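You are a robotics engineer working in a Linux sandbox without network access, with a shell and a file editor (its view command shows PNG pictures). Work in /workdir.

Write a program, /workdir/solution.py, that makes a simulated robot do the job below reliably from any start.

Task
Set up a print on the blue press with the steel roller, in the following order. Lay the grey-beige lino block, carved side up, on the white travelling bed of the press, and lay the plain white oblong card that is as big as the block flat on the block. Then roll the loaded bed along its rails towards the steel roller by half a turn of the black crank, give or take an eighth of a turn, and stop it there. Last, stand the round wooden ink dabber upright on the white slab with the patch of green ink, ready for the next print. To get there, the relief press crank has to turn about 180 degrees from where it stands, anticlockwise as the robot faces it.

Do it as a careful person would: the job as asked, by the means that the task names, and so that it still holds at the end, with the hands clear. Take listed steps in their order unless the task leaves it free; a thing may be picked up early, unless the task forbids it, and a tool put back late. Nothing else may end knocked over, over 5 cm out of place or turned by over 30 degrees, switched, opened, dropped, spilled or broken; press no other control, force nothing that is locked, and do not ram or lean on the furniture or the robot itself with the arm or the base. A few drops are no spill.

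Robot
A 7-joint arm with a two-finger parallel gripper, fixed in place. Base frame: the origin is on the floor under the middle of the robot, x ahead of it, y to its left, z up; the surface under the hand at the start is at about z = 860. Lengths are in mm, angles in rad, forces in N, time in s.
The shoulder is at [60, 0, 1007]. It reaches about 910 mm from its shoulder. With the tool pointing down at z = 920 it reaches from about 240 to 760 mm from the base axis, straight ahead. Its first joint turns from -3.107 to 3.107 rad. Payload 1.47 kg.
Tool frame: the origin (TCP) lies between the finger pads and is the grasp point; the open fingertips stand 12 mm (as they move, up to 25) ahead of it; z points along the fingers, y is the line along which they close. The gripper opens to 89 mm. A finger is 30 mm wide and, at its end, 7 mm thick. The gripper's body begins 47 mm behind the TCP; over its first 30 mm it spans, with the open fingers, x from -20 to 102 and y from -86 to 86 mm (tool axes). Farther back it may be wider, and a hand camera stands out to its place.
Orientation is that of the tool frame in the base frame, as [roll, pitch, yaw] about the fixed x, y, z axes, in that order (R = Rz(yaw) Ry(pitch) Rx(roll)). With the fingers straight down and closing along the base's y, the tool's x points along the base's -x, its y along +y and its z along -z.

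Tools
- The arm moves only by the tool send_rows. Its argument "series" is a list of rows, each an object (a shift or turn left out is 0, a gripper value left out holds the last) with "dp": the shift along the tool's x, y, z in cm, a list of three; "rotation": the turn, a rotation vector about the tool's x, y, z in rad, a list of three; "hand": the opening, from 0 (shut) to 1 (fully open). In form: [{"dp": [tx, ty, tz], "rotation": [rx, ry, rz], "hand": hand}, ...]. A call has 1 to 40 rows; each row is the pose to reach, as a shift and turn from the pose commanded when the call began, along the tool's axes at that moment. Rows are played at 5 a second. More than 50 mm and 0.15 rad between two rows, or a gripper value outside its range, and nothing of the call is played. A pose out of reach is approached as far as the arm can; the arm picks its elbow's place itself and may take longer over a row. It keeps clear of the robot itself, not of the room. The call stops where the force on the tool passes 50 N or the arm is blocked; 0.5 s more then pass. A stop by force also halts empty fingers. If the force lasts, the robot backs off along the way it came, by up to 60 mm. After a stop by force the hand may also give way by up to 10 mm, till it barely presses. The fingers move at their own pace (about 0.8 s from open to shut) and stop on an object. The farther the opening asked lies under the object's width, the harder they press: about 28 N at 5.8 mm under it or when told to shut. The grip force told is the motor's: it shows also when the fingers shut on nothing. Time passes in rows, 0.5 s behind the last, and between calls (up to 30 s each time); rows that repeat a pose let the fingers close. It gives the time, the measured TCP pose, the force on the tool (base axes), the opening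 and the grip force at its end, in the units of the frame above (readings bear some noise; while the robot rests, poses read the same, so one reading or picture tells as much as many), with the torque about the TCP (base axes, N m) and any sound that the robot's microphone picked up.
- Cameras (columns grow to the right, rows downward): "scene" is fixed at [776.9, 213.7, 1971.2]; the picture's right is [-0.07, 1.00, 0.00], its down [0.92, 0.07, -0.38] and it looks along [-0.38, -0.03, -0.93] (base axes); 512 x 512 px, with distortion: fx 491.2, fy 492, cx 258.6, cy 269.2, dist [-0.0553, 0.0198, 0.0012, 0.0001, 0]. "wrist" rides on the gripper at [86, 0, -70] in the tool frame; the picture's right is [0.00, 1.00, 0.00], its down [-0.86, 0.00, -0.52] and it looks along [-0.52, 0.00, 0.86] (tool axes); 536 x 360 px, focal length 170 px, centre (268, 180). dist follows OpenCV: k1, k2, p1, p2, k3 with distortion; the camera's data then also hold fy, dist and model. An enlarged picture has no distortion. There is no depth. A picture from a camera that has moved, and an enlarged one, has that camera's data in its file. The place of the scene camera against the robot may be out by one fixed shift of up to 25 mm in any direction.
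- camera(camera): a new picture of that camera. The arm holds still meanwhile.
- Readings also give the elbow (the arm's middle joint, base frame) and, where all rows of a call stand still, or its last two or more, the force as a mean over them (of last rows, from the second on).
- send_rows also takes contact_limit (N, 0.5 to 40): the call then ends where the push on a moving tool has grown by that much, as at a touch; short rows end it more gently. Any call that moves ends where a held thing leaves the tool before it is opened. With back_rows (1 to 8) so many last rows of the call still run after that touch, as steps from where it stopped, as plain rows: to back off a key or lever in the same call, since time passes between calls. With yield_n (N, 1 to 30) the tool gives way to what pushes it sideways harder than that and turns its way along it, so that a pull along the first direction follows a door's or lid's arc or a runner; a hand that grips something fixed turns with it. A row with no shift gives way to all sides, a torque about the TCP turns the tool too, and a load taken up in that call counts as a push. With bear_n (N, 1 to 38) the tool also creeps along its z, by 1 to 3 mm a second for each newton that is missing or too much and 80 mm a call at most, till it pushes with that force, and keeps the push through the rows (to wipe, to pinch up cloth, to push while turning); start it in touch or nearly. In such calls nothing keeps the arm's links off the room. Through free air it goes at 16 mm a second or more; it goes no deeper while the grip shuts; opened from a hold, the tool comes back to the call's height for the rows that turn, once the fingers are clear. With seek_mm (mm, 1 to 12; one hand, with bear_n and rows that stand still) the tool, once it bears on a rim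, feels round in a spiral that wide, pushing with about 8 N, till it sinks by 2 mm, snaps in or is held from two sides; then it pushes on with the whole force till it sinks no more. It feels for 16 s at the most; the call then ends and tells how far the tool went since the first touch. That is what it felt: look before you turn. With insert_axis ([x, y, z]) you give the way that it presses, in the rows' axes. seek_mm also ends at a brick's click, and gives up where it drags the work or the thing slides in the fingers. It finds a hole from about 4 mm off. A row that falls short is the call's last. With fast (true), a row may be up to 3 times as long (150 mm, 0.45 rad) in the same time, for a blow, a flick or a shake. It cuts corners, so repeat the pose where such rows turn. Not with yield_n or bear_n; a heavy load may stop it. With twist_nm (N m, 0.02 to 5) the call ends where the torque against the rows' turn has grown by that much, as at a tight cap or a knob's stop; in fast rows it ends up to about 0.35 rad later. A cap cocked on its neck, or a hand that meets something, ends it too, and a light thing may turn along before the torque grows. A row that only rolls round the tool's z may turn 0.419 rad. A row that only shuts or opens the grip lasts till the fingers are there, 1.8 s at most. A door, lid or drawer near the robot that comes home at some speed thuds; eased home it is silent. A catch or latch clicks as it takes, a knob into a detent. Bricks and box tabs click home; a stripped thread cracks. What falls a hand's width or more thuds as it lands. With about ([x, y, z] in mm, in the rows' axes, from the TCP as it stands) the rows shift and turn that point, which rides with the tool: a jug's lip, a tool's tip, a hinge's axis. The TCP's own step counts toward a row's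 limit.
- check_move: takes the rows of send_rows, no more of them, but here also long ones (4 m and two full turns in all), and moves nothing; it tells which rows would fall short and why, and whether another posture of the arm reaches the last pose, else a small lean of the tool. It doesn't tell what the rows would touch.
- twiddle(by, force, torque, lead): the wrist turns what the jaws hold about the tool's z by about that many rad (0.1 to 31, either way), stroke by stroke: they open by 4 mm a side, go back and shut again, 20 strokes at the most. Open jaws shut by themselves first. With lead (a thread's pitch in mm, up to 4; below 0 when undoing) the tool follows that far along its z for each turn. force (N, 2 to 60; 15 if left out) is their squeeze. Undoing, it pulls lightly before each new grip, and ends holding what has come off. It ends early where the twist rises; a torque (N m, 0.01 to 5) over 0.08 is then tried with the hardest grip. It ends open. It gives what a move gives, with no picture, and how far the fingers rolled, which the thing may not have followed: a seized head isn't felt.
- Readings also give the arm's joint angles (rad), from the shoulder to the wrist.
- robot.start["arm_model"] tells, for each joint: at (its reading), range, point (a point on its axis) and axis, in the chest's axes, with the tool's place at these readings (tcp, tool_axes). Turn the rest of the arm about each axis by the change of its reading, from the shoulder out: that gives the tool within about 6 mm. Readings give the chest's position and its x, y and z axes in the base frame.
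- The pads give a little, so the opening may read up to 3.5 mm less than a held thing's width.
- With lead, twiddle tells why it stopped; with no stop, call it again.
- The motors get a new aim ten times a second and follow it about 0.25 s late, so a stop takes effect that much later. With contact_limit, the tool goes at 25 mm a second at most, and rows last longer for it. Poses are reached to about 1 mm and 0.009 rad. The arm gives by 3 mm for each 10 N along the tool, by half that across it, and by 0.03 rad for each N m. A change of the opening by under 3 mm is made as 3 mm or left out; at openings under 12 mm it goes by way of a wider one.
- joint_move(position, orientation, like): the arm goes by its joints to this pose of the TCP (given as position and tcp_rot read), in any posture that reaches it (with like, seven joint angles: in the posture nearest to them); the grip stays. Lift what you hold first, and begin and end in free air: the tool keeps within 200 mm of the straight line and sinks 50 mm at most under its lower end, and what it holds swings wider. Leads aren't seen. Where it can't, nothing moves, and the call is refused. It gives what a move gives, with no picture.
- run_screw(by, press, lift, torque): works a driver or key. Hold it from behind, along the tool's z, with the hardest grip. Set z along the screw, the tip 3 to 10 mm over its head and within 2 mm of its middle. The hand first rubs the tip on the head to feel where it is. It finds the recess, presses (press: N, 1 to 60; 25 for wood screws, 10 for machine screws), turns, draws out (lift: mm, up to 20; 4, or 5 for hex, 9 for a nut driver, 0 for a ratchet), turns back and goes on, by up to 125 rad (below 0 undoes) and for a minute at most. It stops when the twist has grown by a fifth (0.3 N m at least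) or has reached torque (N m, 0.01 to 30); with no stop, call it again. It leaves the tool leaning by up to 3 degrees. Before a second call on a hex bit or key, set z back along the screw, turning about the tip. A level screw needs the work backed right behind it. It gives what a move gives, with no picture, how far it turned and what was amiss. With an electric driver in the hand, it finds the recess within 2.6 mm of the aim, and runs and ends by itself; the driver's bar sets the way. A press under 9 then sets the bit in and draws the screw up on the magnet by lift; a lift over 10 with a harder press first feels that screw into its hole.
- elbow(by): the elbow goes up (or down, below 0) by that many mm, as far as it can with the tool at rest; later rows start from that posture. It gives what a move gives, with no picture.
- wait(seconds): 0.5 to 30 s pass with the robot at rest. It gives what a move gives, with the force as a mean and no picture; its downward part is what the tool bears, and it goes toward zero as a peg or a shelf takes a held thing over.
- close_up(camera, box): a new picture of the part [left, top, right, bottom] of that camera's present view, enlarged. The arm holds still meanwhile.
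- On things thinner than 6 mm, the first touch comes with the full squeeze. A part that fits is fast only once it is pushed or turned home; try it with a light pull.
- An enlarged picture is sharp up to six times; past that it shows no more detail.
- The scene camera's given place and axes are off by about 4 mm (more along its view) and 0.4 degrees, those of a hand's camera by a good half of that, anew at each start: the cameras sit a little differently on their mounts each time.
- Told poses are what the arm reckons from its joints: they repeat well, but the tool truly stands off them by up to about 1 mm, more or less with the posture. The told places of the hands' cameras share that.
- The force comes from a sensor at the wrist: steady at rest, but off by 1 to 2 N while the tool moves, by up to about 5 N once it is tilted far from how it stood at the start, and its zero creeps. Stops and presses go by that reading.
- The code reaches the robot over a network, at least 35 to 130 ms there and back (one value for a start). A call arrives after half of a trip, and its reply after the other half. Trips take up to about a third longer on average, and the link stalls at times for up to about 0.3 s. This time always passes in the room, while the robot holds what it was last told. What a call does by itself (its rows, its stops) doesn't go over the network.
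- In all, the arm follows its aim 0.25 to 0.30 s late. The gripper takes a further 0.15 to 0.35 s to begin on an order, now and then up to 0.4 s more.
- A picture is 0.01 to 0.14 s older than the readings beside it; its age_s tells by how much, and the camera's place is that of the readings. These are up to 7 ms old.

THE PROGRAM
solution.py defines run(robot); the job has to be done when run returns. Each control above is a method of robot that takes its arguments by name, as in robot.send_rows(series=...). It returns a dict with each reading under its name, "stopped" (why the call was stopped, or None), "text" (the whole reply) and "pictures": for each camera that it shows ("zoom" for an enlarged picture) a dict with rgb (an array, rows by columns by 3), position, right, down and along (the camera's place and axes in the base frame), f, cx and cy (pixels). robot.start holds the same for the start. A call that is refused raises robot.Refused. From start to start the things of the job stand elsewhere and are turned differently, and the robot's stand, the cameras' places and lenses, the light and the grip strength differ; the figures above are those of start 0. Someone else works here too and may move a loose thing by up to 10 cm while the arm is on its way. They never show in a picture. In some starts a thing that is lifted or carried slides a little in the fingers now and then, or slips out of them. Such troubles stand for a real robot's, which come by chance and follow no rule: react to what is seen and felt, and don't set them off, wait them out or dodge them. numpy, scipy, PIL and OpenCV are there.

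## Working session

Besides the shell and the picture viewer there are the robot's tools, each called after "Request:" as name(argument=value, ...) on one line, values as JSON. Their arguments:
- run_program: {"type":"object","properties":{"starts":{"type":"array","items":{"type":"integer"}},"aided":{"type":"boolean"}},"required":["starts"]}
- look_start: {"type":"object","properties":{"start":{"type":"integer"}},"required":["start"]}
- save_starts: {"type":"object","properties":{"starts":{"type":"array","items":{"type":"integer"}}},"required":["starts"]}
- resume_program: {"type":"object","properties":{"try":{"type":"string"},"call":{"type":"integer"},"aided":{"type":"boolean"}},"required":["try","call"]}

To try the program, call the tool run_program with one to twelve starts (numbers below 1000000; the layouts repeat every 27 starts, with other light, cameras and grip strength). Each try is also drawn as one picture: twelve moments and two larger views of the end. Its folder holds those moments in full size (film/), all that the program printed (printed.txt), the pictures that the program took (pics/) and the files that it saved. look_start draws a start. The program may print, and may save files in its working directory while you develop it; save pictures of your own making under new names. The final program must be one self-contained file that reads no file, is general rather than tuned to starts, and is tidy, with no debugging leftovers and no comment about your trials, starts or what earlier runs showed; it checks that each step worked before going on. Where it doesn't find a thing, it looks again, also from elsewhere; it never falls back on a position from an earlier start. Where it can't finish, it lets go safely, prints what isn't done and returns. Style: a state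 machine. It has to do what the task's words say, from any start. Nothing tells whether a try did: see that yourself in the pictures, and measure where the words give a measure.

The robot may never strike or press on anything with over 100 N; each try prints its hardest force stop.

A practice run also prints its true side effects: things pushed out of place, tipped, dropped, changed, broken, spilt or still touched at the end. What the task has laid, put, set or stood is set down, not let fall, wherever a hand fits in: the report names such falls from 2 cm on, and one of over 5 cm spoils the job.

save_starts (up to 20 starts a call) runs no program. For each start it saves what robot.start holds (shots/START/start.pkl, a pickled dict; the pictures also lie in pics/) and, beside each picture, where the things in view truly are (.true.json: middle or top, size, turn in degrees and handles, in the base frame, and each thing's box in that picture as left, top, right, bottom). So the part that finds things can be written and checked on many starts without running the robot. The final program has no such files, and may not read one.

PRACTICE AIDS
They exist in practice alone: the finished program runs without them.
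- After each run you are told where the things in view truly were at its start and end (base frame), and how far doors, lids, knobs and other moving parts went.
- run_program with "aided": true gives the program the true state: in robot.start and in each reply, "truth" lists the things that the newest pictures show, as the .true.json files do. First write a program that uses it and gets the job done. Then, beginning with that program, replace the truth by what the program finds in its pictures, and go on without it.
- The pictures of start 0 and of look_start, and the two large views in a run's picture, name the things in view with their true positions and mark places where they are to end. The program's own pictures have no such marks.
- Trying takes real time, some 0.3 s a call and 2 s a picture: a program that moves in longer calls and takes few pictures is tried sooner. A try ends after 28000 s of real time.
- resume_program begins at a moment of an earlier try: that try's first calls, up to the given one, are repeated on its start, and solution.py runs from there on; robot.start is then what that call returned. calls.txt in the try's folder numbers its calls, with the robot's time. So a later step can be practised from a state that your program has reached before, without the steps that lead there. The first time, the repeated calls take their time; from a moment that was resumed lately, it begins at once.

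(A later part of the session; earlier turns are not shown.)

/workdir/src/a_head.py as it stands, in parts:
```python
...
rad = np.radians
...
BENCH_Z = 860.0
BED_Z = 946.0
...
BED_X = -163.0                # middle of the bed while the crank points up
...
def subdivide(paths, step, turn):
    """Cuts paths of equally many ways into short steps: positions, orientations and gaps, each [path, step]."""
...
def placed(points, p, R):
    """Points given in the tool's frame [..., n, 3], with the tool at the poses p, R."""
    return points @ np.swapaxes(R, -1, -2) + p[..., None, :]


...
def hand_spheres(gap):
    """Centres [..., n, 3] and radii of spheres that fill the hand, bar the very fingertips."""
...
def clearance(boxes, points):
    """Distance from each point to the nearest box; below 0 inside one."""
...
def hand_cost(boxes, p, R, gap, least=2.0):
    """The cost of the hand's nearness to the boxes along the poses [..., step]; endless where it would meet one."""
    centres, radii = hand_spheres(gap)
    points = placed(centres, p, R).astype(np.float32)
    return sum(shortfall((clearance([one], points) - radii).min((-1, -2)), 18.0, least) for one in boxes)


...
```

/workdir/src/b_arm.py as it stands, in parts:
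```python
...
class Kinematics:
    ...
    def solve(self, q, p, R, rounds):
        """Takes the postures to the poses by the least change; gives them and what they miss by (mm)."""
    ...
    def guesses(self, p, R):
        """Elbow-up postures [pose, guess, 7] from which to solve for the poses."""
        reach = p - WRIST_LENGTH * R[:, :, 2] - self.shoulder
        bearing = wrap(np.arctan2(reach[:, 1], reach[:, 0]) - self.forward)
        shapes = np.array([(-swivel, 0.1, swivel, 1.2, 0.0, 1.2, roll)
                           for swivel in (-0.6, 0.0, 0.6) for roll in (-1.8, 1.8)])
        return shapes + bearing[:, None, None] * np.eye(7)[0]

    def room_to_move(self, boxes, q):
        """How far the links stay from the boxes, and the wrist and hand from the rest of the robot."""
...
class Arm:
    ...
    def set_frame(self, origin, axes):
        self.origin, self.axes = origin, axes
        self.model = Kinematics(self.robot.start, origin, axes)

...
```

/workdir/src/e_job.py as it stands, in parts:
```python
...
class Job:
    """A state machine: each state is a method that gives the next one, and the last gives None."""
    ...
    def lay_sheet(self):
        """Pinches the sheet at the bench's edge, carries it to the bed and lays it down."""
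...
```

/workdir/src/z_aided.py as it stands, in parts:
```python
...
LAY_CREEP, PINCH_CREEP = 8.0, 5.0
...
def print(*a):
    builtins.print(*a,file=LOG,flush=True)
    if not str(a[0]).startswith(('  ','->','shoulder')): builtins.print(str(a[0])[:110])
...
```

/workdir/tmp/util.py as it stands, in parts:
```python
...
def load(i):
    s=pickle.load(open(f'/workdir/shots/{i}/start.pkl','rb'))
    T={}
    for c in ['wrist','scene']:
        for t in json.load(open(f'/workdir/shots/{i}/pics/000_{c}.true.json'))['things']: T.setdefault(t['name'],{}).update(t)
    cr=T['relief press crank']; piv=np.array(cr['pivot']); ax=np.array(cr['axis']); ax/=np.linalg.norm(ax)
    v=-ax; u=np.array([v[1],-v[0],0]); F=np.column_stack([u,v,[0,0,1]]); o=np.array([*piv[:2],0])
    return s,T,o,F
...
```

```bash
cd /workdir; cat src/e_job.py src/f_look.py src/z_aided.py
```

```text
# ---------------------------------------------------------------- the job

STEPS = ("the block is not laid on the bed", "the card is not laid on the block",
         "the crank is not turned by half a turn", "the dabber does not stand on the slab")
MOST_VISITS = {"slide_sheet": 12, "lay_sheet": 5, "square_sheet": 7, "turn_crank": 4, "move_dabber": 5, "recover": 8}
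BLOCK_SHIFT = -5.0            # the block lies a little left of the bed's middle, to stay short of the roller
CARD_SHORT = 2.5              # the card is laid this much short, so that any error is on the near side
GRIP_HEIGHT = 72.0            # on the dabber, over its foot


class Job:
    """A state machine: each state is a method that gives the next one, and the last gives None."""

    def __init__(self, robot):
        self.robot, self.arm = robot, Arm(robot)
        self.step = 0                    # index into STEPS
        self.visits = Counter()
        self.places = {}                 # name: (x, y, yaw) as last seen
        self.levels = {}                 # name: height of what the thing rests on
        self.edge = self.crank = self.crank_start = self.bed_start = self.pinch = None
        self.elbow_room = 185.0          # the least distance of the wrist from the robot's column in a pinch

    def run(self):
        state = self.find_press
        try:
            while state:
                self.visits[self.step, state.__name__] += 1
                if self.visits[self.step, state.__name__] > MOST_VISITS.get(state.__name__, np.inf):
                    raise GiveUp("too many tries")
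                try:
                    state = state()
                except (Trouble, self.robot.Refused) as trouble:
                    print(f"{state.__name__}: {trouble}")
                    state = self.recover
        except GiveUp as reason:
            try:
                self.let_go()
            except (Trouble, self.robot.Refused) as trouble:
                print(f"The hand could not be drawn back: {trouble}")
            print(f"Not finished ({reason}): " + "; ".join(STEPS[self.step:]) + ".")

    # ---- what is known of the room

    @property
    def sheet(self):
        return ("block", "card")[self.step]

    def loose_boxes(self, without=None):
        shapes = {"block": [(SHEET_HALF, THICKNESS["block"])], "card": [(SHEET_HALF, THICKNESS["card"])],
                  "slab": [(SLAB_HALF, SLAB_THICKNESS)], "dabber": [((22, 22), 25.0), ((13, 13), DABBER_HEIGHT + 1)]}
        return [standing(pose, half, self.levels[name], height) for name, pose in self.places.items()
                if name != without for half, height in shapes[name]]

    def fixed_boxes(self):
        angles = np.arange(0, 2 * np.pi, 0.5) if self.crank is None else [self.crank]
        return furniture(self.edge) + [one for angle in angles for one in crank_boxes(angle)]

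    def boxes(self, without=None):
        return [bench(self.edge)] + self.fixed_boxes() + self.loose_boxes(without)

    def approach(self, paths, costs, purpose, boxes=None):
        """Rises, and goes to the start of the best of the paths; gives its index."""
        self.rise()
        index = self.arm.approach(boxes or self.boxes(), paths, costs)
        if index is None:
            raise Trouble(f"no way for the arm to {purpose}")
        return index

    def rise(self):
        if self.arm.here.p[2] < TRAVEL_Z - 10:
            self.arm.move([overhead(self.arm.here)])

    # ---- the states of a sheet

    def find_sheet(self):
        name = self.sheet
        self.locate_sheet(name)
        if self.levels[name] > BENCH_Z:
            return self.check_sheet
        return self.lay_sheet if np.isfinite(self.slide_planner().pinch_cost(self.places[name])) else self.slide_sheet

    def slide_planner(self):
        return SlidePlanner(self.sheet, self.fixed_boxes(), self.loose_boxes(self.sheet), self.edge,
                            self.arm.model.shoulder, self.elbow_room)

    def slide_sheet(self):
        """Makes the first push of a plan that brings the sheet over the bench's edge."""
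        name, arm, planner = self.sheet, self.arm, self.slide_planner()
        self.rise()
        for side, bend, length in planner.plan(self.places[name])[:6]:
            track, paths, costs = push_track(self.places[name], side, bend, length, 9), [], []
            for stance, lane in product(STANCES, (0.0, -310.0)):      # straight from above, or in under the crank
                ways = [Way(p, R, stance.gap) for p, R in zip(*stance.poses(name, track, side, bend))]
                off = shifted(ways[-1], 3 * UP - 5 * heading(track[-1, 2] + side * QUARTER))
                above, away = (shifted(way, 25 * UP - 35 * way.R[:, 2]) for way in (ways[0], off))
                entry, leave = (shifted(way, (0, min(lane - way.p[1], 0), 0)) for way in (above, away))
                paths.append([overhead(entry), entry, above, *ways, off, away, leave, overhead(leave)])
                costs.append(planner.stance_cost(stance, track, side, bend) + 0.1 * bool(lane))
            index = arm.approach(self.boxes(name), paths, costs)
            if index is not None:
                break
        else:
            raise Trouble(f"no push brings the {name} to the edge")
        path = paths[index]
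        stroke = path[3:-4]
        arm.move(path[1:3])
        if self.has_moved(name):
            arm.move(path[1::-1])
            return self.find_sheet
        arm.move([shifted(stroke[0], 12 * UP)])
        free_force = arm.reply["ft_force"][2]
        if not arm.feel_down(stroke[0].p[2], 5.0, 3.0) or arm.here.p[2] > stroke[0].p[2] + 3.5:
            arm.move(path[2::-1])
            raise Trouble("the fingers didn't come down on the bench")
        arm.scrape(stroke, free_force)
        self.places[name] = track[-1]
        arm.move(path[-4:])
        return self.find_sheet

    def sheet_target(self):
        """Where the sheet belongs, and the height of what it lies on there."""
        if self.sheet == "block":
            return np.array([self.bed_start + BLOCK_SHIFT, 0.0, 0.0]), BED_Z
        x, y, yaw = self.places["block"]
        return np.array([x, y, wrap(yaw, np.pi)]), BED_Z + THICKNESS["block"]

    def lay_sheet(self):
        """Pinches the sheet at the bench's edge, carries it to the bed and lays it down."""
        name, arm = self.sheet, self.arm
        pose, (target, level) = self.places[name], self.sheet_target()
        course, offset, depth = Pinch.at_edge(pose, self.edge)
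        middle, end_course = at_height(pose, BENCH_Z), target[2] + QUARTER
        end = at_height(target, level) - CARD_SHORT * (name == "card") * heading(end_course)
        high, boxes, plans, costs = BED_Z + 32, self.boxes(name), [], []
        for camera_side, lane, z, dip in product((1, -1), (-270.0, -215.0), (BENCH_Z + 22, high), (LAY_DIP, rad(65))):
            pinch = Pinch(THICKNESS[name], camera_side, offset, depth)
            down, lift = pinch.pick_up(middle, course)
            pinch.depth -= PINCH_CREEP
            carry = [pinch.held(middle + 22 * heading(course) + 18 * UP, course, PINCH_DIP),
                     pinch.held(np.array([pose[0], lane, z]), course, dip),
                     pinch.held(np.array([end[0], lane, z]), end_course, dip),
                     pinch.held(np.array([end[0], lane, high]), end_course, dip),
                     pinch.held(at_height(end, high), end_course, LAY_DIP)]
            p, R, _ = subdivide([carry], 15.0, 0.1)
            costs.append(2 * shortfall(clearance(boxes, placed(pinch.rim(), p, R)).min(), 20.0, 6.0)
                         + 0.6 * (z == high) + 0.5 * (dip > LAY_DIP))
            plans.append((pinch, down, lift, carry, pinch.let_down(end, end_course)))
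        self.rise()
        index = arm.approach(boxes, [down + lift + carry + leave + [overhead(leave[-1])]
                                     for _, down, lift, carry, leave in plans], costs)
        if index is None:
            self.elbow_room += 25
            raise Trouble(f"no way for the arm to pinch and lay the {name} from here")
        pinch, down, lift, carry, _ = plans[index]
        arm.move(down[1:2])
        if self.has_moved(name):
            return self.find_sheet
        arm.move(down[2:])
        arm.move(lift, step=8.0)
        arm.grip(0.0)
        if not arm.holding:
            arm.move([lift[-3], *lift[-4::-1], down[-1], down[1]], step=15.0)
            return self.find_sheet
        self.pinch = pinch
        del self.places[name]
        arm.move(carry, step=25.0)
        arm.move([pinch.held(end + 10 * UP, end_course, LAY_DIP)], step=10.0)
        self.put_sheet_down(end, end_course)
        self.places[name], self.levels[name] = target, level
        return self.find_sheet

    def put_sheet_down(self, middle, course):
        """Feels for the support with the sheet's far edge, then lowers the near edge and draws the fingers out."""
        arm, pinch = self.arm, self.pinch
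        if not arm.holding:
            raise Trouble("the sheet is no longer in the fingers")
        expected = pinch.held(middle, course, LAY_DIP).p[2]
        if not arm.feel_down(expected, 12.0, 1.5):
            raise Trouble("the sheet found no support")
        early = arm.here.p[2] - expected
        pinch.depth = np.clip(pinch.depth - early / np.sin(LAY_DIP), 3.0, 42.0)
        touch = pinch.held(middle, course, LAY_DIP)
        arm.move([shifted(arm.here, 3 * UP), shifted(touch, 3 * UP), shifted(touch, 0.5 * UP)], step=5.0)
        self.pinch = None
        arm.move(pinch.let_down(middle, course), step=6.0)

    def misfit(self):
        """For the side where the sheet stands farthest over its place: how far, the way to push, and where."""
        target, _ = self.sheet_target()
        corners = (outline(self.places[self.sheet], SHEET_HALF, 0.0)[:4] - at_height(target, 0))
        worst = []
        for side in range(4):
            course = target[2] + side * QUARTER
            over, left = -corners @ heading(course) - SHEET_HALF[side % 2], corners @ heading(course + QUARTER)
            a, b = np.argsort(-over)[:2]
            turn = (over[a] - over[b]) / (left[a] - left[b])
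            room = SHEET_HALF[1 - side % 2] - 18
            lever = np.clip(1500 * turn / max((over[a] + over[b]) / 2, 1.0), -room, room)
            spot = (at_height(target, BED_Z) - SHEET_HALF[side % 2] * heading(course)
                    + ((left[a] + left[b]) / 2 + lever) * heading(course + QUARTER))
            worst.append((over[a], course, spot))
        return max(worst, key=lambda entry: entry[0])

    def check_sheet(self):
        squared = self.visits[self.step, "square_sheet"]
        if self.misfit()[0] > {"block": 14.0, "card": 3.5}[self.sheet] + max(0, 1.5 * (squared - 2)):
            return self.square_sheet
        self.step += 1
        return self.find_sheet if self.step == 1 else self.find_crank

    def square_sheet(self):
        """Pushes the side that stands over back to where it belongs, with shut fingers."""
        arm, (over, course, spot) = self.arm, self.misfit()
        ahead = heading(course)
        hands = [(flatwise(course, rad(dip), side), abs(dip - 80) / 60)
                 for dip in (68, 80, 92) for side in (1, -1)]
        hands += [(upright(course + np.pi, rad(lean)), 0.4 + lean / 60) for lean in (20, 35)]
        hands += [(upright(course + side * QUARTER, rad(lean)), 0.6 + abs(lean) / 60)
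                  for lean in (-35, -20, 20, 35) for side in (1, -1)]
        paths = []
        for R, _ in hands:
            end = Way(spot + 1.5 * UP + pushing_offset(R, 0.0, ahead, 5.0) + 1.0 * ahead, R, 0.0)
            start = shifted(end, -(over + RUN_UP) * ahead)
            above = shifted(start, 40 * UP)
            paths.append([overhead(above), above, start, end, shifted(end, -6 * ahead), above])
        index = self.approach(paths, [cost for _, cost in hands], f"square the {self.sheet}", self.boxes(self.sheet))
        _, above, start, *stroke = paths[index]
        arm.move([above, shifted(start, 14 * UP)])
        touched = arm.feel_down(start.p[2] - 1.5, 4.0, 3.0)
        rise = (arm.here.p - start.p)[2]
        if touched and rise > 2.5:
            raise Trouble("the fingers came down on something")
        level = (1.5 + rise if touched else 0.0) * UP
        arm.move([shifted(way, level) for way in [start, *stroke[:2]]], step=3.0)
        arm.move([above])
        return self.find_sheet

    # ---- the crank

    def find_crank(self):
        """Goes on to the dabber once the crank and the bed both show half a turn."""
        travel = self.locate_crank()
        turned = self.crank - self.crank_start
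        if abs(turned - np.pi) > rad(15):
            return self.turn_crank
        if abs(travel - BED_TRAVEL * turned) > 15:
            raise GiveUp("the bed doesn't follow the crank")
        self.step += 1
        return self.find_dabber

    def turn_crank(self):
        """Takes the handle between the fingers and leads it round its circle."""
        arm, goal = self.arm, self.crank_start + np.pi
        circle = handle_point(np.linspace(self.crank, goal, 31), HANDLE_Y[0] + 20)
        hands = [(upright(-QUARTER, -rad(lean)), lean / 100) for lean in (20, 30, 40)]
        hands += [(upright(QUARTER, rad(lean)), lean / 100) for lean in (50, 60, 68)]
        paths = []
        for R, _ in hands:
            ways = [Way(point - 6 * R[:, 2], R, 2 * HANDLE_RADIUS) for point in circle]
            first, last = ways[0]._replace(gap=56.0), ways[-1]._replace(gap=44.0)
            before, after = shifted(first, -65 * R[:, 2]), shifted(last, -45 * R[:, 2] - (0, 35, 0))
            paths.append([overhead(before), before, first, *ways, last, after, overhead(shifted(after, (0, -30, 0)))])
        boxes = [bench(self.edge), box((-14, 14), (-126, -112), (CRANK_Z - 14, CRANK_Z + 14))]
        index = self.approach(paths, [cost for _, cost in hands], "turn the crank",
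                              boxes + furniture(self.edge) + self.loose_boxes())
        _, before, first, *ways, last, after, high = paths[index]
        arm.move([before, first], step=15.0)
        arm.grip(2 * HANDLE_RADIUS - 3)
        stopped = None
        if arm.reply["finger_force"] > 5:
            stopped = arm.try_move([way._replace(gap=arm.gap) for way in ways[1:]], step=12.0, slack=20.0)
        arm.grip(last.gap)
        arm.move([shifted(arm.here, after.p - last.p), shifted(arm.here, high.p - last.p)._replace(p=high.p)])
        if stopped:
            print(f"turn_crank: {stopped}")
        return self.find_crank

    # ---- the dabber

    def find_dabber(self):
        self.locate_dabber()
        if self.levels["dabber"] > BENCH_Z:
            self.step += 1
            return self.finish
        return self.move_dabber

    def move_dabber(self):
        """Takes the dabber by its handle, carries it low over the bench and stands it on the ink."""
        arm, boxes = self.arm, self.boxes("dabber")
        source = at_height(self.places["dabber"], self.levels["dabber"] + GRIP_HEIGHT)
        goal = at_height(self.places["slab"], BENCH_Z + SLAB_THICKNESS + GRIP_HEIGHT)
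        outward = np.arctan2(*(goal - arm.model.shoulder)[1::-1])
        self.rise()
        for lean in rad([12, 28, 42, 55]):
            paths, costs = [], []
            for facing, start, turn, lane in product((0, np.pi), rad(np.arange(-30, 181, 35)), (0, -0.5, 0.5), (-225.0,)):
                hand = [upright(course + facing, lean * np.cos(facing)) for course in (start, outward + turn)]
                take, put = Way(source, hand[0], 60.0), Way(goal, hand[1], 60.0)
                before, after = (shifted(way, -55 * way.R[:, 2] + 30 * UP) for way in (take, put))
                z = goal[2] + 14
                carry = [Way(np.array([x, y, z]), R, 0.0) for x, y, R in
                         ((*source[:2], take.R), (source[0], min(source[1], lane), take.R), (*goal[:2], put.R))]
                paths.append([overhead(before), before, take, *carry, put, after, overhead(after)])
                costs.append(0.3 * abs(start - outward - turn) + 0.3 * abs(turn) + 0.1 * facing)
            index = arm.approach(boxes, paths, costs)
            if index is not None:
                break
        else:
            raise Trouble("no way for the arm to move the dabber")
        _, before, take, *carry, put, after, high = paths[index]
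        arm.move([before])
        if self.has_moved("dabber"):
            return self.find_dabber
        arm.move([take], step=15.0)
        arm.grip(0.0)
        if not arm.holding:
            arm.move([take, before])
            return self.find_dabber
        arm.move(carry, step=25.0)
        if not arm.holding or not arm.feel_down(put.p[2], 14.0, 3.0):
            raise Trouble("the dabber didn't come down on the slab")
        arm.move([shifted(arm.here, 0.8 * UP)])
        arm.grip(put.gap)
        self.places["dabber"], self.levels["dabber"] = self.places["slab"], BENCH_Z + SLAB_THICKNESS
        arm.move([after, high], step=20.0)
        return self.find_dabber

    # ---- mishaps and the end

    def let_go(self):
        """Sets down whatever is in the fingers and draws the hand back."""
        arm = self.arm
        if arm.holding:
            arm.feel_down(BENCH_Z + 10, 0.0, 2.0)
        self.pinch = None
        arm.grip(max(arm.gap, 44.0))
        if arm.here.p[2] < TRAVEL_Z - 10:
            arm.move([shifted(arm.here, -35 * arm.here.R[:, 2] + 10 * UP)], step=10.0)
            self.rise()

    def recover(self):
        self.let_go()
        if "slab" not in self.places:
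            return self.find_press
        return (self.find_sheet, self.find_sheet, self.find_crank, self.find_dabber, self.finish)[self.step]

    def finish(self):
        self.rise()
        print("Done: the block and the card lie on the bed, the crank is turned and the dabber stands on the ink.")
        return None

    # ---- looking

    def look(self, point, reach, turn=0.0):
        """An enlarged view from above of what lies within `reach` of the point; `turn` picks the side to look from."""
        paths, costs = [], []
        for yaw, lean, distance in product(rad([0, -30, 30, -60, 60, -100, 100]), rad([13, 30, 48]), (290.0, 350.0)):
            R = upright(QUARTER + turn + yaw, lean)
            eye = Way(point - R @ (distance * SIGHT + CAMERA), R, FULL_GAP)
            paths.append([overhead(eye), eye])
            costs.append(1.5 * abs(yaw) + 1.5 * lean + distance / 200)
        self.arm.move(paths[self.approach(paths, costs, "look")][1:])
        return self.view(point, reach)

    def view(self, point, reach):
        """An enlarged view of the same from where the hand is."""
        return self.robot.camera(camera="wrist")

SIGHT = np.array([-0.225, 0, 0.974])
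LAY_CREEP, PINCH_CREEP = 8.0, 5.0
np.set_printoptions(precision=1, suppress=True, linewidth=200)
NAMES={'block':'lino block','card':'printing card','slab':'ink slab','dabber':'ink dabber'}
import pickle, time
class Aided(Job):
    pics=[]
    def truths(self, reply=None):
        T={}
        for r in ([reply] if reply else [self.robot.camera(camera='scene')]):
            for t in r['truth']: T[t['name']]=t
        return T
    def conv(self,t):
        a=self.arm; c=a.axes.T@(np.array(t.get('centre',t.get('top')))-a.origin)
        return np.array([c[0],c[1],rad(t.get('yaw',0))-np.arctan2(a.axes[1,0],a.axes[0,0])]),c[2]
    def view(self,point,reach):
        r=self.robot.camera(camera='wrist'); T=self.truths(r)
        self.pics.append(dict(pic=r['pictures']['wrist'],truth=T,origin=self.arm.origin,axes=self.arm.axes,here=tuple(self.arm.here),gap=self.arm.reply['finger_gap'],step=self.step,point=point))
        return T
    def note(self,T,name):
        t=T.get(NAMES[name]) or self.truths().get(NAMES[name])
        if t is None: raise GiveUp('no truth '+name)
        p,z=self.conv(t); old=self.places.get(name)
        print('  see',name,p[:2],np.degrees(wrap(p[2],np.pi)).round(1),'z',t['foot_top_z'],'tilt',t['tilt'],'' if old is None else f'off {(p-old)[:2]} {np.degrees(wrap(p[2]-old[2],np.pi)):.1f}')
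        self.places[name]=p; f=t['foot_top_z'][0]
        self.levels[name]=BENCH_Z if f<864 else BENCH_Z+8 if f<900 else BED_Z if name=='block' else BED_Z+6
    def find_press(self):
        T={t['name']:t for t in self.robot.start['truth']}; T.update(self.truths()); t=T['relief press crank']
        v=-np.array(t['axis']); yaw=np.round((np.arctan2(v[1],v[0])-QUARTER)/rad(5))*rad(5)
        self.arm.set_frame(at_height(t['pivot'],0),yawed(yaw)); self.edge=-380.; self.crank=self.crank_start=0.; self.bed_start=BED_X
        print('shoulder',self.arm.model.shoulder)
        for n in NAMES: self.note(T,n)
        self.look(np.array([-163,0,946.]),200); self.look(np.array([0,-270,860.]),400)
        return self.find_sheet
    def locate_sheet(self,name):
        p=self.places.get(name,np.array([-100,-270,0]))
        T=self.look(at_height(p,self.levels[name]),150); self.note(T,name)
        if name=='card' and self.levels[name]>900: self.note(T,'block')
    def has_moved(self,name):
        old=self.places[name]; self.note(self.view(at_height(old,860),120),name); d=self.places[name]-old
        return np.hypot(*d[:2])>5
    def locate_crank(self):
        T=self.look(np.array([-100,-60,946.]),250); t=T['relief press crank']; print('  crank',t['now'],self.conv(T['relief press bed top']))
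        self.crank=rad(t['now'])
        for n in ('block','card'): self.note(T,n)
        return self.conv(T['relief press bed top'])[0][0]-self.bed_start
    def locate_dabber(self):
        self.note(self.look(at_height(self.places['slab'],868),150),'slab')
        self.note(self.look(at_height(self.places['dabber'],880),150),'dabber')
def trace(cls,name,fmt):
    f=getattr(cls,name)
    def g(self,*a,**k):
        t=time.process_time()
        r=f(self,*a,**k); s=fmt(self,a,k,r)
        if s: print(s, f'[{time.process_time()-t:.1f}s]' if time.process_time()-t>1 else '')
        return r
    g.__name__=name; setattr(cls,name,g)
trace(Arm,'try_move',lambda s,a,k,r: f"   move t={s.reply['time_s']:.0f} {s.here.p} err {s.here.p-a[0][-1].p} f {np.array(s.reply['ft_force'])} gap {s.reply['finger_gap']} {str(r)[:60]}" if r or VERBOSE else '')
trace(Arm,'swing',lambda s,a,k,r: f"   swing {r} dq {s.posture-a[1]}" if not r or np.abs(s.posture-a[1]).max()>.35 else '')
trace(Arm,'grip',lambda s,a,k,r: f"   grip {a} {s.reply['finger_gap']} {s.reply['finger_force']}")
trace(Arm,'approach',lambda s,a,k,r: f"   approach {r}/{len(a[1])} q {s.posture}" if len(a[1][0])>2 or r is None else '')
for n in 'find_sheet slide_sheet lay_sheet check_sheet square_sheet find_crank turn_crank find_dabber move_dabber recover'.split():
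    trace(Job,n,lambda s,a,k,r: f"-> {r.__name__} (step {s.step}, t={s.arm.reply['time_s']:.0f})" if r.__name__!='find_sheet' else '')
VERBOSE=False
import builtins
LOG=open('log.txt','w')
def print(*a):
    builtins.print(*a,file=LOG,flush=True)
    if not str(a[0]).startswith(('  ','->','shoulder')): builtins.print(str(a[0])[:110])
def run(robot):
    j=Aided(robot)
    try: j.run()
    finally: builtins.print(dict((k[1][:6]+str(k[0]),v) for k,v in j.visits.items() if k[1] in MOST_VISITS)); pickle.dump(j.pics,open('views.pkl','wb'))
```

```bash
cd /workdir; for s in 27 32 52 45; do echo "== $s"; cut -c1-200 runs/017_start$s/log.txt | head -40; done; cat tmp/util.py tmp/tp.py
```

```text
== 27
shoulder [-117.3 -677.2 1006.8]
  see block [  31.1 -222. ] 78.0 z [860.0, 866.0] tilt 0 
  see card [-130.1 -289.9] 1.0 z [860.0, 861.0] tilt 0 
  see slab [ 361.3 -276.5] 21.0 z [860.0, 868.0] tilt 0 
  see dabber [-145.  -149.2] -39.0 z [860.0, 955.0] tilt 0 
  see block [  31.1 -222. ] 78.0 z [860.0, 866.0] tilt 0 off [0. 0.] 0.0
-> slide_sheet (step 0, t=14) 
   approach 9/20 q [ 0.1 -0.2  0.   1.8  0.6  1.8  1.2] 
  see block [  31.1 -222. ] 78.0 z [860.0, 866.0] tilt 0 off [0. 0.] 0.0
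   move t=25 [ -22.3 -197.7  888.9] err [0.4 0.4 4.8] f [0.1 0.2 0.4] gap 36.5 stopped in row 8: the force on the tool changed by as much a 
  see block [ 173.9 -366.3] 15.0 z [860.0, 866.0] tilt 0 off [-8.5 -1.3] -0.3
-> lay_sheet (step 0, t=43) 
   approach 9/16 q [ 0.7 -0.9 -0.8  2.3  0.2  1.1  0.4] 
  see block [ 173.9 -366.3] 15.0 z [860.0, 866.0] tilt 0 off [0. 0.] 0.0
   grip (0.0,) 5.6 27.0 
   move t=68 [-193.2  -17.3 1006.9] err [ 0.2  0.1 12.6] f [-0.5  0.5  0.3] gap 5.6 stopped in row 8: the force on the tool changed by as much a 
  see block [-169.     0.7] -1.0 z [946.0, 952.0] tilt 0 off [-1.   0.7] -1.0
-> check_sheet (step 0, t=82) 
  see card [-130.1 -289.9] 1.0 z [860.0, 861.0] tilt 0 off [0. 0.] 0.0
-> slide_sheet (step 1, t=86) 
   approach 2/20 q [ 0.5 -0.3  0.   1.8  0.   1.6  1.3] 
  see card [-130.1 -289.9] 1.0 z [860.0, 861.0] tilt 0 off [0. 0.] 0.0
   move t=96 [ -45.  -298.8  884.8] err [-0.1  0.2  5.4] f [ 0.  -0.3  1.1] gap 35.5 stopped in row 8: the force on the tool changed by as much a 
  see card [-243.2 -261.6] -22.0 z [860.0, 861.0] tilt 0 off [4.1 6.6] -0.1
-> slide_sheet (step 1, t=109) 
   approach 6/20 q [ 0.9 -0.2  0.2  1.9 -0.2  1.2  0.7] 
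  see card [-243.2 -261.6] -22.0 z [860.0, 861.0] tilt 0 off [0. 0.] 0.0
   move t=119 [-220.3 -204.6  888.2] err [-0.3  0.6  4.8] f [-0.2  0.1  0.6] gap 36.5 stopped in row 9: the force on the tool changed by as much a 
  see card [-274.4 -332.3] -23.0 z [860.0, 861.0] tilt 0 off [10.6 32.7] -1.0
-> slide_sheet (step 1, t=131) 
   approach 2/20 q [ 1.  -0.1  0.1  1.7  0.   1.6  0.7] 
  see card [-274.4 -332.3] -23.0 z [860.0, 861.0] tilt 0 off [0. 0.] 0.0
   move t=141 [-246.7 -268.2  884.9] err [ 0.3 -0.3  5.5] f [0.  0.1 0.5] gap 36.0 stopped in row 8: the force on the tool changed by as much a 
  see card [-287.8 -365.6] -23.0 z [860.0, 861.0] tilt 0 off [ 0.4 -0.6] -0.0
-> lay_sheet (step 1, t=151) 
   approach None/16 q [ 1.2 -0.7  0.2  2.2  0.   1.5  0.6] 
lay_sheet: no way for the arm to pinch and lay the card from here
   grip (np.float64(89.0),) 88.8 0.0 
  see card [-287.8 -365.6] -23.0 z [860.0, 861.0] tilt 0 off [0. 0.] 0.0
-> lay_sheet (step 1, t=157) 
== 32
shoulder [-159.9 -660.  1007.1]
  see block [ 143. -206.] 45.0 z [860.0, 866.0] tilt 0 
  see card [-130. -290.] 1.0 z [860.0, 861.0] tilt 0 
  see slab [ 347. -244.] -61.0 z [860.0, 868.0] tilt 0 
  see dabber [-311. -146.] -73.0 z [860.0, 955.0] tilt 0 
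  see block [ 143. -206.] 45.0 z [860.0, 866.0] tilt 0 off [0. 0.] 0.0
-> slide_sheet (step 0, t=14) 
   approach 10/20 q [-0.8  0.2  0.   1.4  0.6  1.5 -1.6] 
  see block [ 143. -206.] 45.0 z [860.0, 866.0] tilt 0 off [0. 0.] 0.0
   move t=24 [ 111.9 -156.4  888.7] err [-0.1  0.2  4.6] f [-0.4  0.   0.5] gap 36.0 stopped in row 9: the force on the tool changed by as much a 
  see block [ 195. -363.] -5.0 z [860.0, 866.0] tilt 0 off [-5.8  2. ] 0.0
-> lay_sheet (step 0, t=38) 
   approach None/16 q [-1.  -0.2 -0.1  1.8  0.2  1.5 -1.1] 
lay_sheet: no way for the arm to pinch and lay the block from here
   grip (np.float64(89.0),) 88.8 0.0 
  see block [ 195. -363.] -5.0 z [860.0, 866.0] tilt 0 off [0. 0.] 0.0
-> lay_sheet (step 0, t=44) 
   approach None/16 q [-1.1 -0.3 -0.   1.9  0.2  1.4 -1.1] 
lay_sheet: no way for the arm to pinch and lay the block from here
   grip (np.float64(89.0),) 88.8 0.0 
  see block [ 195. -363.] -5.0 z [860.0, 866.0] tilt 0 off [0. 0.] 0.0
-> lay_sheet (step 0, t=49) 
   approach None/16 q [-1.1 -0.3 -0.   1.9  0.2  1.4 -1.1] 
lay_sheet: no way for the arm to pinch and lay the block from here
   grip (np.float64(89.0),) 88.8 0.1 
  see block [ 195. -363.] -5.0 z [860.0, 866.0] tilt 0 off [0. 0.] 0.0
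-> lay_sheet (step 0, t=55) 
   approach None/16 q [-1.  -0.3 -0.1  1.9  0.2  1.4 -1.1] 
lay_sheet: no way for the arm to pinch and lay the block from here
   grip (np.float64(89.0),) 88.8 0.0 
  see block [ 195. -363.] -5.0 z [860.0, 866.0] tilt 0 off [0. 0.] 0.0
-> lay_sheet (step 0, t=60) 
   approach None/16 q [-1.1 -0.3 -0.   1.9  0.2  1.4 -1.1] 
lay_sheet: no way for the arm to pinch and lay the block from here
   grip (np.float64(89.0),) 88.8 0.1 
  see block [ 195. -363.] -5.0 z [860.0, 866.0] tilt 0 off [0. 0.] 0.0
-> lay_sheet (step 0, t=66) 
   grip (np.float64(89.0),) 88.8 0.1 
Not finished (too many tries): the block is not laid on the bed; the card is not laid on the block; the crank is not turned by half a turn; the dabber does not stand on the slab.
== 52
shoulder [-260.  -559.8 1007.1]
  see block [  32. -206.] -15.0 z [860.0, 866.0] tilt 0 
  see card [-130. -290.] 1.0 z [860.0, 861.0] tilt 0 
  see slab [ 238. -291.] 27.0 z [860.0, 868.0] tilt 0 
  see dabber [-266. -237.] 48.0 z [860.0, 955.0] tilt 0 
  see block [  32. -206.] -15.0 z [860.0, 866.0] tilt 0 off [0. 0.] 0.0
-> slide_sheet (step 0, t=16) 
   approach 9/20 q [-1.7 -0.7  0.4  2.3  0.8  1.3  1.9] 
  see block [  32. -206.] -15.0 z [860.0, 866.0] tilt 0 off [0. 0.] 0.0
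   move t=30 [  47.  -150.7  888.9] err [0.3 0.1 4.8] f [-0.8 -0.3  0.7] gap 35.6 stopped in row 8: the force on the tool changed by as much a 
  see block [ -11. -363.] -15.0 z [860.0, 866.0] tilt 0 off [-0.4  2. ] -0.0
-> lay_sheet (step 0, t=46) 
   approach None/16 q [-1.5 -0.7  0.1  2.2  0.3  1.6 -1.4] 
lay_sheet: no way for the arm to pinch and lay the block from here
   grip (np.float64(89.0),) 88.7 0.0 
  see block [ -11. -363.] -15.0 z [860.0, 866.0] tilt 0 off [0. 0.] 0.0
-> lay_sheet (step 0, t=52) 
   approach None/16 q [-1.5 -0.7  0.1  2.2  0.3  1.6 -1.4] 
lay_sheet: no way for the arm to pinch and lay the block from here
   grip (np.float64(89.0),) 88.7 0.0 
  see block [ -11. -363.] -15.0 z [860.0, 866.0] tilt 0 off [0. 0.] 0.0
-> slide_sheet (step 0, t=58) 
   approach 16/20 q [-1.5 -0.8  0.4  2.1  0.3  1.8 -0.8] 
  see block [ -11. -363.] -15.0 z [860.0, 866.0] tilt 0 off [0. 0.] 0.0
   move t=68 [ -92.7 -362.2  884.3] err [0.5 0.7 4.9] f [-0.2  0.   0.8] gap 0.0 stopped in row 8: the force on the tool changed by as much a 
  see block [   5. -365.] -7.0 z [860.0, 866.0] tilt 0 off [-3.6  1.9] 0.4
-> lay_sheet (step 0, t=78) 
   approach None/16 q [-1.5 -0.7  0.1  2.1  0.3  1.6 -1.4] 
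lay_sheet: no way for the arm to pinch and lay the block from here
   grip (np.float64(89.0),) 88.7 0.1 
  see block [   5. -365.] -7.0 z [860.0, 866.0] tilt 0 off [0. 0.] 0.0
-> slide_sheet (step 0, t=84) 
   approach 4/20 q [-1.7 -0.5  0.5  1.9  0.4  2.   0.4] 
  see block [   5. -365.] -7.0 z [860.0, 866.0] tilt 0 off [0. 0.] 0.0
   move t=96 [ -74.6 -375.1  888. ] err [0.4 0.  4.6] f [-0.6  0.2  0.6] gap 35.6 stopped in row 9: the force on the tool changed by as much a 
  see block [  44. -362.] 8.0 z [860.0, 866.0] tilt 0 off [-0.9  2.6] -0.3
-> lay_sheet (step 0, t=108) 
   approach 14/16 q [-1.9 -0.5  0.1  2.2  0.9  1.8 -0.4] 
  see block [  44. -362.] 8.0 z [860.0, 866.0] tilt 0 off [0. 0.] 0.0
   grip (0.0,) 5.6 26.6 
== 45
shoulder [-209.8 -560.  1006.9]
  see block [   4. -317.] 4.0 z [860.0, 866.0] tilt 0 
  see card [-130. -290.] 1.0 z [860.0, 861.0] tilt 0 
  see slab [ 343. -260.] -69.0 z [860.0, 868.0] tilt 0 
  see dabber [-235. -182.] 89.0 z [860.0, 955.0] tilt 0 
  see block [   4. -317.] 4.0 z [860.0, 866.0] tilt 0 off [0. 0.] 0.0
-> slide_sheet (step 0, t=15) 
   approach 4/20 q [-1.4 -0.7  0.4  2.1  0.6  1.5  2. ] 
  see block [   4. -317.] 4.0 z [860.0, 866.0] tilt 0 off [0. 0.] 0.0
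   move t=28 [   0.2 -254.7  889. ] err [ 0.8 -0.5  5.6] f [-0.6  0.1  1.7] gap 35.5 stopped in row 8: the force on the tool changed by as much a 
   swing False dq [ 0.1  0.1  0.2 -0.   0.2 -0.1  3.2] 
   swing False dq [ 0.1  0.5 -0.2 -1.  -0.4 -0.2  1.6] 
   swing False dq [ 0.1  0.3 -0.2 -0.8 -0.3  0.2  0.8] 
  see block [   7. -365.] 4.0 z [860.0, 866.0] tilt 0 off [-0.4 -0. ] -0.0
-> lay_sheet (step 0, t=45) 
   approach 9/16 q [-2.3 -0.9  0.2  2.4  0.9  2.1 -0.4] 
  see block [   7. -365.] 4.0 z [860.0, 866.0] tilt 0 off [0. 0.] 0.0
   grip (0.0,) 5.8 24.8 
   move t=70 [-174.4  -17.6 1006.1] err [ 0.6 -0.3 11.8] f [-1.4  1.4  3.5] gap 5.8 stopped in row 8: the force on the tool changed by as much a 
   approach None/42 q [-1.6 -1.5  0.5  2.5  1.4  1.6  0.5] 
find_sheet: no way for the arm to look
   grip (44.0,) 44.2 0.2 
   approach None/42 q [-1.6 -1.5  0.5  2.5  1.4  1.6  0.5] 
find_sheet: no way for the arm to look
   grip (44.0,) 44.2 0.0 
   approach None/42 q [-1.6 -1.5  0.5  2.5  1.4  1.6  0.5] 
find_sheet: no way for the arm to look
   grip (44.0,) 44.2 0.1 
   approach None/42 q [-1.6 -1.5  0.5  2.5  1.4  1.6  0.5] 
find_sheet: no way for the arm to look
   grip (44.0,) 44.2 0.1 
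   approach None/42 q [-1.6 -1.5  0.5  2.5  1.4  1.6  0.5] 
find_sheet: no way for the arm to look
   grip (44.0,) 44.2 0.0 
   approach None/42 q [-1.6 -1.5  0.5  2.5  1.4  1.6  0.5] 
find_sheet: no way for the arm to look
   grip (44.0,) 44.2 0.0 
   approach None/42 q [-1.6 -1.5  0.5  2.5  1.4  1.6  0.5] 
find_sheet: no way for the arm to look
   grip (44.0,) 44.2 0.1 
import pickle,numpy as np,json,cv2
np.set_printoptions(precision=2,suppress=True,linewidth=200)
def load(i):
    s=pickle.load(open(f'/workdir/shots/{i}/start.pkl','rb'))
    T={}
    for c in ['wrist','scene']:
        for t in json.load(open(f'/workdir/shots/{i}/pics/000_{c}.true.json'))['things']: T.setdefault(t['name'],{}).update(t)
    cr=T['relief press crank']; piv=np.array(cr['pivot']); ax=np.array(cr['axis']); ax/=np.linalg.norm(ax)
    v=-ax; u=np.array([v[1],-v[0],0]); F=np.column_stack([u,v,[0,0,1]]); o=np.array([*piv[:2],0])
    return s,T,o,F
def proj(c,P):
    x=P-c['position']; z=x@c['along']; a=(x@c['right'])/z; b=(x@c['down'])/z
    if 'dist' in c:
        k1,k2,p1,p2,k3=c['dist']; r=a*a+b*b; k=1+k1*r+k2*r*r+k3*r**3
        a,b=a*k+2*p1*a*b+p2*(r+2*a*a),b*k+p1*(r+2*b*b)+2*p2*a*b
    return np.stack([c['cx']+c['f']*a,c['cy']+c.get('fy',c['f'])*b],-1)
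src=''.join(open(f'/workdir/src/{f}.py').read() for f in ['a_head','b_arm','c_slide'])
exec(src)
import sys,time; sys.path.insert(0,'/workdir/tmp')
from util import load
def world(i):
    s,T,o,F=load(i)
    def pose(n):
        t=T[n]; c=F.T@(np.array(t['centre'])-o); return np.array([c[0],c[1],rad(t['yaw'])-np.arctan2(F[1,0],F[0,0])])
    K=Kinematics(s,o,F)
    fixed=furniture(-380)+[box((-13,13),(-177,-112),(1052,1078)),box((-14,14),(-126,-112),(966,1070))]
    loose=[standing(pose('ink slab'),SLAB_HALF,860,8),standing(pose('ink dabber'),(21,21),860,25),standing(pose('ink dabber'),(12,12),860,96)]
    return K,fixed,loose,pose
def solve(S,p):
    out='';t=time.time()
    for k in range(6):
        if np.isfinite(S.pinch_cost(p)): break
        pl=S.plan(p)
        if not pl: return False,out+'NO PLAN'
        sd,bd,L=pl[0]; p=slid(p,*pl[0]); out+=f'({sd},{np.degrees(bd*L):.0f}°,{L:.0f})'
    return k<5,out+f' -> {p[0]:.0f},{p[1]:.0f},{np.degrees(wrap(p[2],np.pi)):.0f} {time.time()-t:.1f}s'
```

View /workdir/start0/pics/000_scene.png

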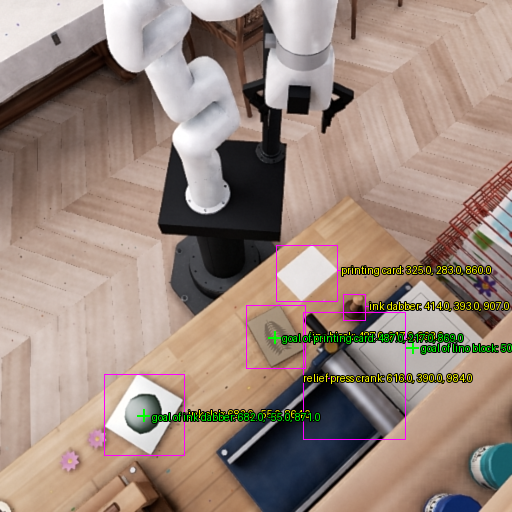

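```bash
cd /workdir; cat > tmp/dbg.py <<'EOF'
import sys,time; sys.path.insert(0,'/workdir/tmp')
from util import load
src=''.join(open(f'/workdir/src/{f}.py').read() for f in ['a_head','b_arm','c_slide','e_job','f_look'])
SIGHT=None
exec(src)
SIGHT = np.array([-0.225, 0, 0.974]); PINCH_CREEP=5.
np.set_printoptions(precision=2,suppress=True,linewidth=200)
class R0:
    class Refused(Exception): pass
def job(i):
    s,T,o,F=load(i%27); r=R0(); r.start=s; j=Job(r); j.arm.set_frame(o,F)
    def pose(n):
        t=T[n]; c=F.T@(np.array(t['centre'])-o); return np.array([c[0],c[1],rad(t['yaw'])-np.arctan2(F[1,0],F[0,0])])
    for k,n in {'block':'lino block','card':'printing card','slab':'ink slab','dabber':'ink dabber'}.items(): j.places[k]=pose(n); j.levels[k]=BENCH_Z
    j.edge=-380.; j.crank=j.crank_start=0.; j.bed_start=BED_X; j.rise=lambda:None
    return j
def why(j):
    def approach(boxes,paths,costs):
        p,R,gap=subdivide(paths,20.,.2); hc=hand_cost(boxes,p,R,gap)
        print('costs',np.array(costs)); print('hand',hc)
        for i in range(len(paths)):
            if not np.isfinite(hc[i]):
                c,r=hand_spheres(gap[i]); pts=placed(c,p[i],R[i])
                for k,b in enumerate(boxes):
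                    d=clearance([b],pts)-r
                    if d.min()<2: s,h=np.unravel_index(d.argmin(),d.shape); print('  path',i,'box',k,b[0],'d',d.min().round(1),'step',s,'/',len(d),'sphere',h,p[i,s])
            elif np.isfinite(costs[i]):
                m=j.arm.model; pp,RR,_=subdivide([paths[i]],45.,.25); g=m.guesses(pp[:,0],RR[:,0])[0]
                q,miss=m.solve(g,pp[[0]*len(g),0],RR[[0]*len(g),0],30); out=[]
                for qq,ms in zip(q,miss):
                    if ms>1: out.append('x'); continue
                    qq=qq[None]; W=[]
                    for k in range(pp.shape[1]):
                        b=qq; qq,ms=m.solve(qq,pp[:,k],RR[:,k],3); W.append((ms[0],np.minimum(qq-m.low,m.high-qq).min(),m.room_to_move(boxes,qq)[0],np.abs(qq-b).max(),np.minimum(qq-m.low,m.high-qq).argmin()))
                    W=np.array(W); out.append(f'miss {W[:,0].max():.1f}@{W[:,0].argmax()} mar {W[:,1].min():.2f}j{int(W[W[:,1].argmin(),4])}@{W[:,1].argmin()} room {W[:,2].min():.0f}@{W[:,2].argmin()}')
                print('  path',i,pp.shape[1],sorted(set(out))[:3])
        return None
    j.arm.approach=approach
EOF
cat > tmp/t.py <<'EOF'
exec(open('/workdir/tmp/dbg.py').read())
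for i,name,p in [(32,'block',(195,-363,-5)),(52,'block',(-11,-363,-15)),(27,'card',(-288,-366,-23))]:
    j=job(i); j.places[name]=np.array([p[0],p[1],rad(p[2])])
    if name=='card': j.step=1; j.places['block']=np.array([-168,0,0.]); j.levels['block']=BED_Z
    why(j); print('=====',i)
    try: j.lay_sheet()
    except Trouble as e: print(e)
print(j.arm.model.low,j.arm.model.high)
EOF
python tmp/t.py | cut -c1-220
```

```text
===== 32
costs [0.06 0.56 0.64 1.14 0.47 1.15 0.64 1.14 0.06 0.56 0.64 1.14 0.47 1.15 0.64 1.14]
hand [0.36 0.36 0.36 0.36 0.36 0.7  0.36 0.46  inf  inf  inf  inf  inf  inf  inf  inf]
  path 0 49 ['miss 18.7@6 mar 0.00j6@5 room -13@48', 'miss 231.7@48 mar 0.00j6@25 room -83@29', 'x']
  path 1 50 ['miss 22.2@20 mar 0.00j6@5 room 10@0', 'miss 239.1@36 mar 0.00j6@19 room 45@47', 'x']
  path 2 48 ['miss 18.7@6 mar 0.00j6@5 room 10@0', 'miss 231.6@47 mar 0.00j6@20 room 42@29', 'x']
  path 3 49 ['miss 18.7@6 mar 0.00j6@5 room 10@0', 'miss 243.3@35 mar 0.00j6@19 room 45@46', 'x']
  path 4 49 ['miss 18.7@6 mar 0.00j6@5 room -20@48', 'miss 231.7@48 mar 0.00j6@26 room -65@31', 'x']
  path 5 50 ['miss 18.7@6 mar 0.00j6@5 room -48@49', 'miss 261.1@21 mar 0.00j6@19 room 45@47', 'x']
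  path 6 48 ['miss 18.7@6 mar 0.00j6@5 room 10@0', 'miss 231.7@47 mar 0.00j6@21 room 30@30', 'x']
  path 7 49 ['miss 18.7@6 mar 0.00j6@5 room -15@48', 'miss 243.8@35 mar 0.00j6@19 room 45@46', 'x']
  path 8 box 12 [   0. -103.  527.] d -3.3 step 82 / 96 sphere 5 [-159.67  -43.68  982.88]
  path 9 box 12 [   0. -103.  527.] d -3.3 step 82 / 96 sphere 5 [-159.67  -43.68  982.88]
  path 10 box 12 [   0. -103.  527.] d -3.3 step 82 / 96 sphere 5 [-159.67  -43.68  982.88]
  path 11 box 12 [   0. -103.  527.] d -3.3 step 82 / 96 sphere 5 [-159.67  -43.68  982.88]
  path 12 box 12 [   0. -103.  527.] d -3.3 step 82 / 96 sphere 5 [-159.67  -43.68  982.88]
  path 13 box 12 [   0. -103.  527.] d -3.3 step 82 / 96 sphere 5 [-159.67  -43.68  982.88]
  path 14 box 12 [   0. -103.  527.] d -3.3 step 82 / 96 sphere 5 [-159.67  -43.68  982.88]
  path 15 box 12 [   0. -103.  527.] d -3.3 step 82 / 96 sphere 5 [-159.67  -43.68  982.88]
no way for the arm to pinch and lay the block from here
===== 52
costs [0.6  1.1  0.64 1.14 0.04 0.55 0.64 1.14 0.6  1.1  0.64 1.14 0.04 0.55 0.64 1.14]
hand [0.32 0.32 0.32 0.32 0.32 0.39 0.32 0.32  inf  inf  inf  inf  inf  inf  inf  inf]
  path 0 44 ['miss 126.7@42 mar 0.00j6@22 room 16@23', 'miss 73.7@23 mar 0.00j6@2 room -76@7', 'miss 78.4@23 mar 0.00j3@22 room -78@7']
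  path 1 45 ['miss 0.1@34 mar 0.02j3@7 room -78@7', 'miss 144.4@32 mar 0.00j6@19 room 57@7', 'miss 57.1@7 mar 0.00j6@2 room -76@7']
  path 2 43 ['miss 0.2@36 mar 0.02j3@7 room -78@7', 'miss 126.4@41 mar 0.00j6@20 room 57@7', 'miss 57.1@7 mar 0.00j6@2 room -76@7']
  path 3 44 ['miss 0.1@33 mar 0.02j3@7 room -78@7', 'miss 146.5@31 mar 0.00j6@19 room 55@28', 'miss 57.1@7 mar 0.00j6@2 room -76@7']
  path 4 44 ['miss 0.3@33 mar 0.01j3@24 room -78@7', 'miss 127.3@42 mar 0.00j6@22 room 55@40', 'miss 57.1@7 mar 0.00j6@2 room -76@7']
  path 5 45 ['miss 0.2@38 mar 0.02j3@7 room -78@7', 'miss 145.1@32 mar 0.00j6@20 room 57@7', 'miss 57.1@7 mar 0.00j6@2 room -76@7']
  path 6 43 ['miss 0.3@32 mar 0.02j3@7 room -78@7', 'miss 126.8@41 mar 0.00j6@20 room 57@7', 'miss 57.1@7 mar 0.00j6@2 room -76@7']
  path 7 44 ['miss 0.1@33 mar 0.02j3@7 room -78@7', 'miss 148.4@31 mar 0.00j6@20 room 53@28', 'miss 57.1@7 mar 0.00j6@2 room -76@7']
  path 8 box 12 [   0. -103.  527.] d -20.0 step 71 / 85 sphere 5 [-143.    -42.43  982.88]
  path 9 box 12 [   0. -103.  527.] d -20.0 step 71 / 85 sphere 5 [-143.    -42.43  982.88]
  path 10 box 12 [   0. -103.  527.] d -20.0 step 71 / 85 sphere 5 [-143.    -42.43  982.88]
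  path 11 box 12 [   0. -103.  527.] d -20.0 step 71 / 85 sphere 5 [-143.    -42.43  982.88]
  path 12 box 12 [   0. -103.  527.] d -20.0 step 71 / 85 sphere 5 [-143.    -42.43  982.88]
  path 13 box 12 [   0. -103.  527.] d -20.0 step 71 / 85 sphere 5 [-143.    -42.43  982.88]
  path 14 box 12 [   0. -103.  527.] d -20.0 step 71 / 85 sphere 5 [-143.    -42.43  982.88]
  path 15 box 12 [   0. -103.  527.] d -20.0 step 71 / 85 sphere 5 [-143.    -42.43  982.88]
no way for the arm to pinch and lay the block from here
===== 27
costs [0.04 0.55 0.64 1.14  inf  inf 0.64 1.14 0.04 0.55 0.64 1.14  inf  inf 0.64 1.14]
hand [0.48 0.48 0.48 0.48 0.48 0.48 0.48 0.48  inf  inf  inf  inf  inf  inf  inf  inf]
  path 0 42 ['miss 0.0@21 mar 0.24j3@22 room -6@0', 'miss 0.1@36 mar 0.10j3@22 room -51@0', 'miss 0.3@38 mar 0.17j0@35 room -11@0']
  path 1 43 ['miss 0.0@18 mar 0.28j3@8 room -6@0', 'miss 0.0@39 mar 0.24j0@33 room -11@0', 'miss 0.2@38 mar 0.15j3@8 room -51@0']
  path 2 41 ['miss 0.0@22 mar 0.27j0@30 room -6@0', 'miss 0.0@22 mar 0.27j3@7 room -11@0', 'miss 0.0@37 mar 0.26j3@7 room -14@0']
  path 3 42 ['miss 0.0@38 mar 0.27j3@7 room -11@0', 'miss 0.0@7 mar 0.28j3@8 room -6@0', 'miss 0.2@37 mar 0.15j3@8 room -51@0']
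  path 6 41 ['miss 0.0@22 mar 0.28j3@8 room -6@0', 'miss 0.0@23 mar 0.27j3@7 room -11@0', 'miss 0.2@36 mar 0.15j3@8 room -51@0']
  path 7 42 ['miss 0.0@38 mar 0.24j0@35 room -11@0', 'miss 0.0@7 mar 0.28j3@8 room -6@0', 'miss 0.2@37 mar 0.15j3@8 room -51@0']
  path 8 box 12 [   0. -103.  527.] d -20.0 step 71 / 84 sphere 5 [-143.    -44.93  988.88]
  path 9 box 12 [   0. -103.  527.] d -20.0 step 71 / 84 sphere 5 [-143.    -44.93  988.88]
  path 10 box 12 [   0. -103.  527.] d -20.0 step 71 / 84 sphere 5 [-143.    -44.93  988.88]
  path 11 box 12 [   0. -103.  527.] d -20.0 step 71 / 84 sphere 5 [-143.    -44.93  988.88]
  path 12 box 12 [   0. -103.  527.] d -20.0 step 71 / 84 sphere 5 [-143.    -44.93  988.88]
  path 13 box 12 [   0. -103.  527.] d -20.0 step 71 / 84 sphere 5 [-143.    -44.93  988.88]
  path 14 box 12 [   0. -103.  527.] d -20.0 step 71 / 84 sphere 5 [-143.    -44.93  988.88]
  path 15 box 12 [   0. -103.  527.] d -20.0 step 71 / 84 sphere 5 [-143.    -44.93  988.88]
no way for the arm to pinch and lay the card from here
[-3.05 -2.02 -3.05 -0.05 -3.05 -1.66 -3.05] [3.05 2.06 3.05 3.16 3.05 3.11 3.05]
```

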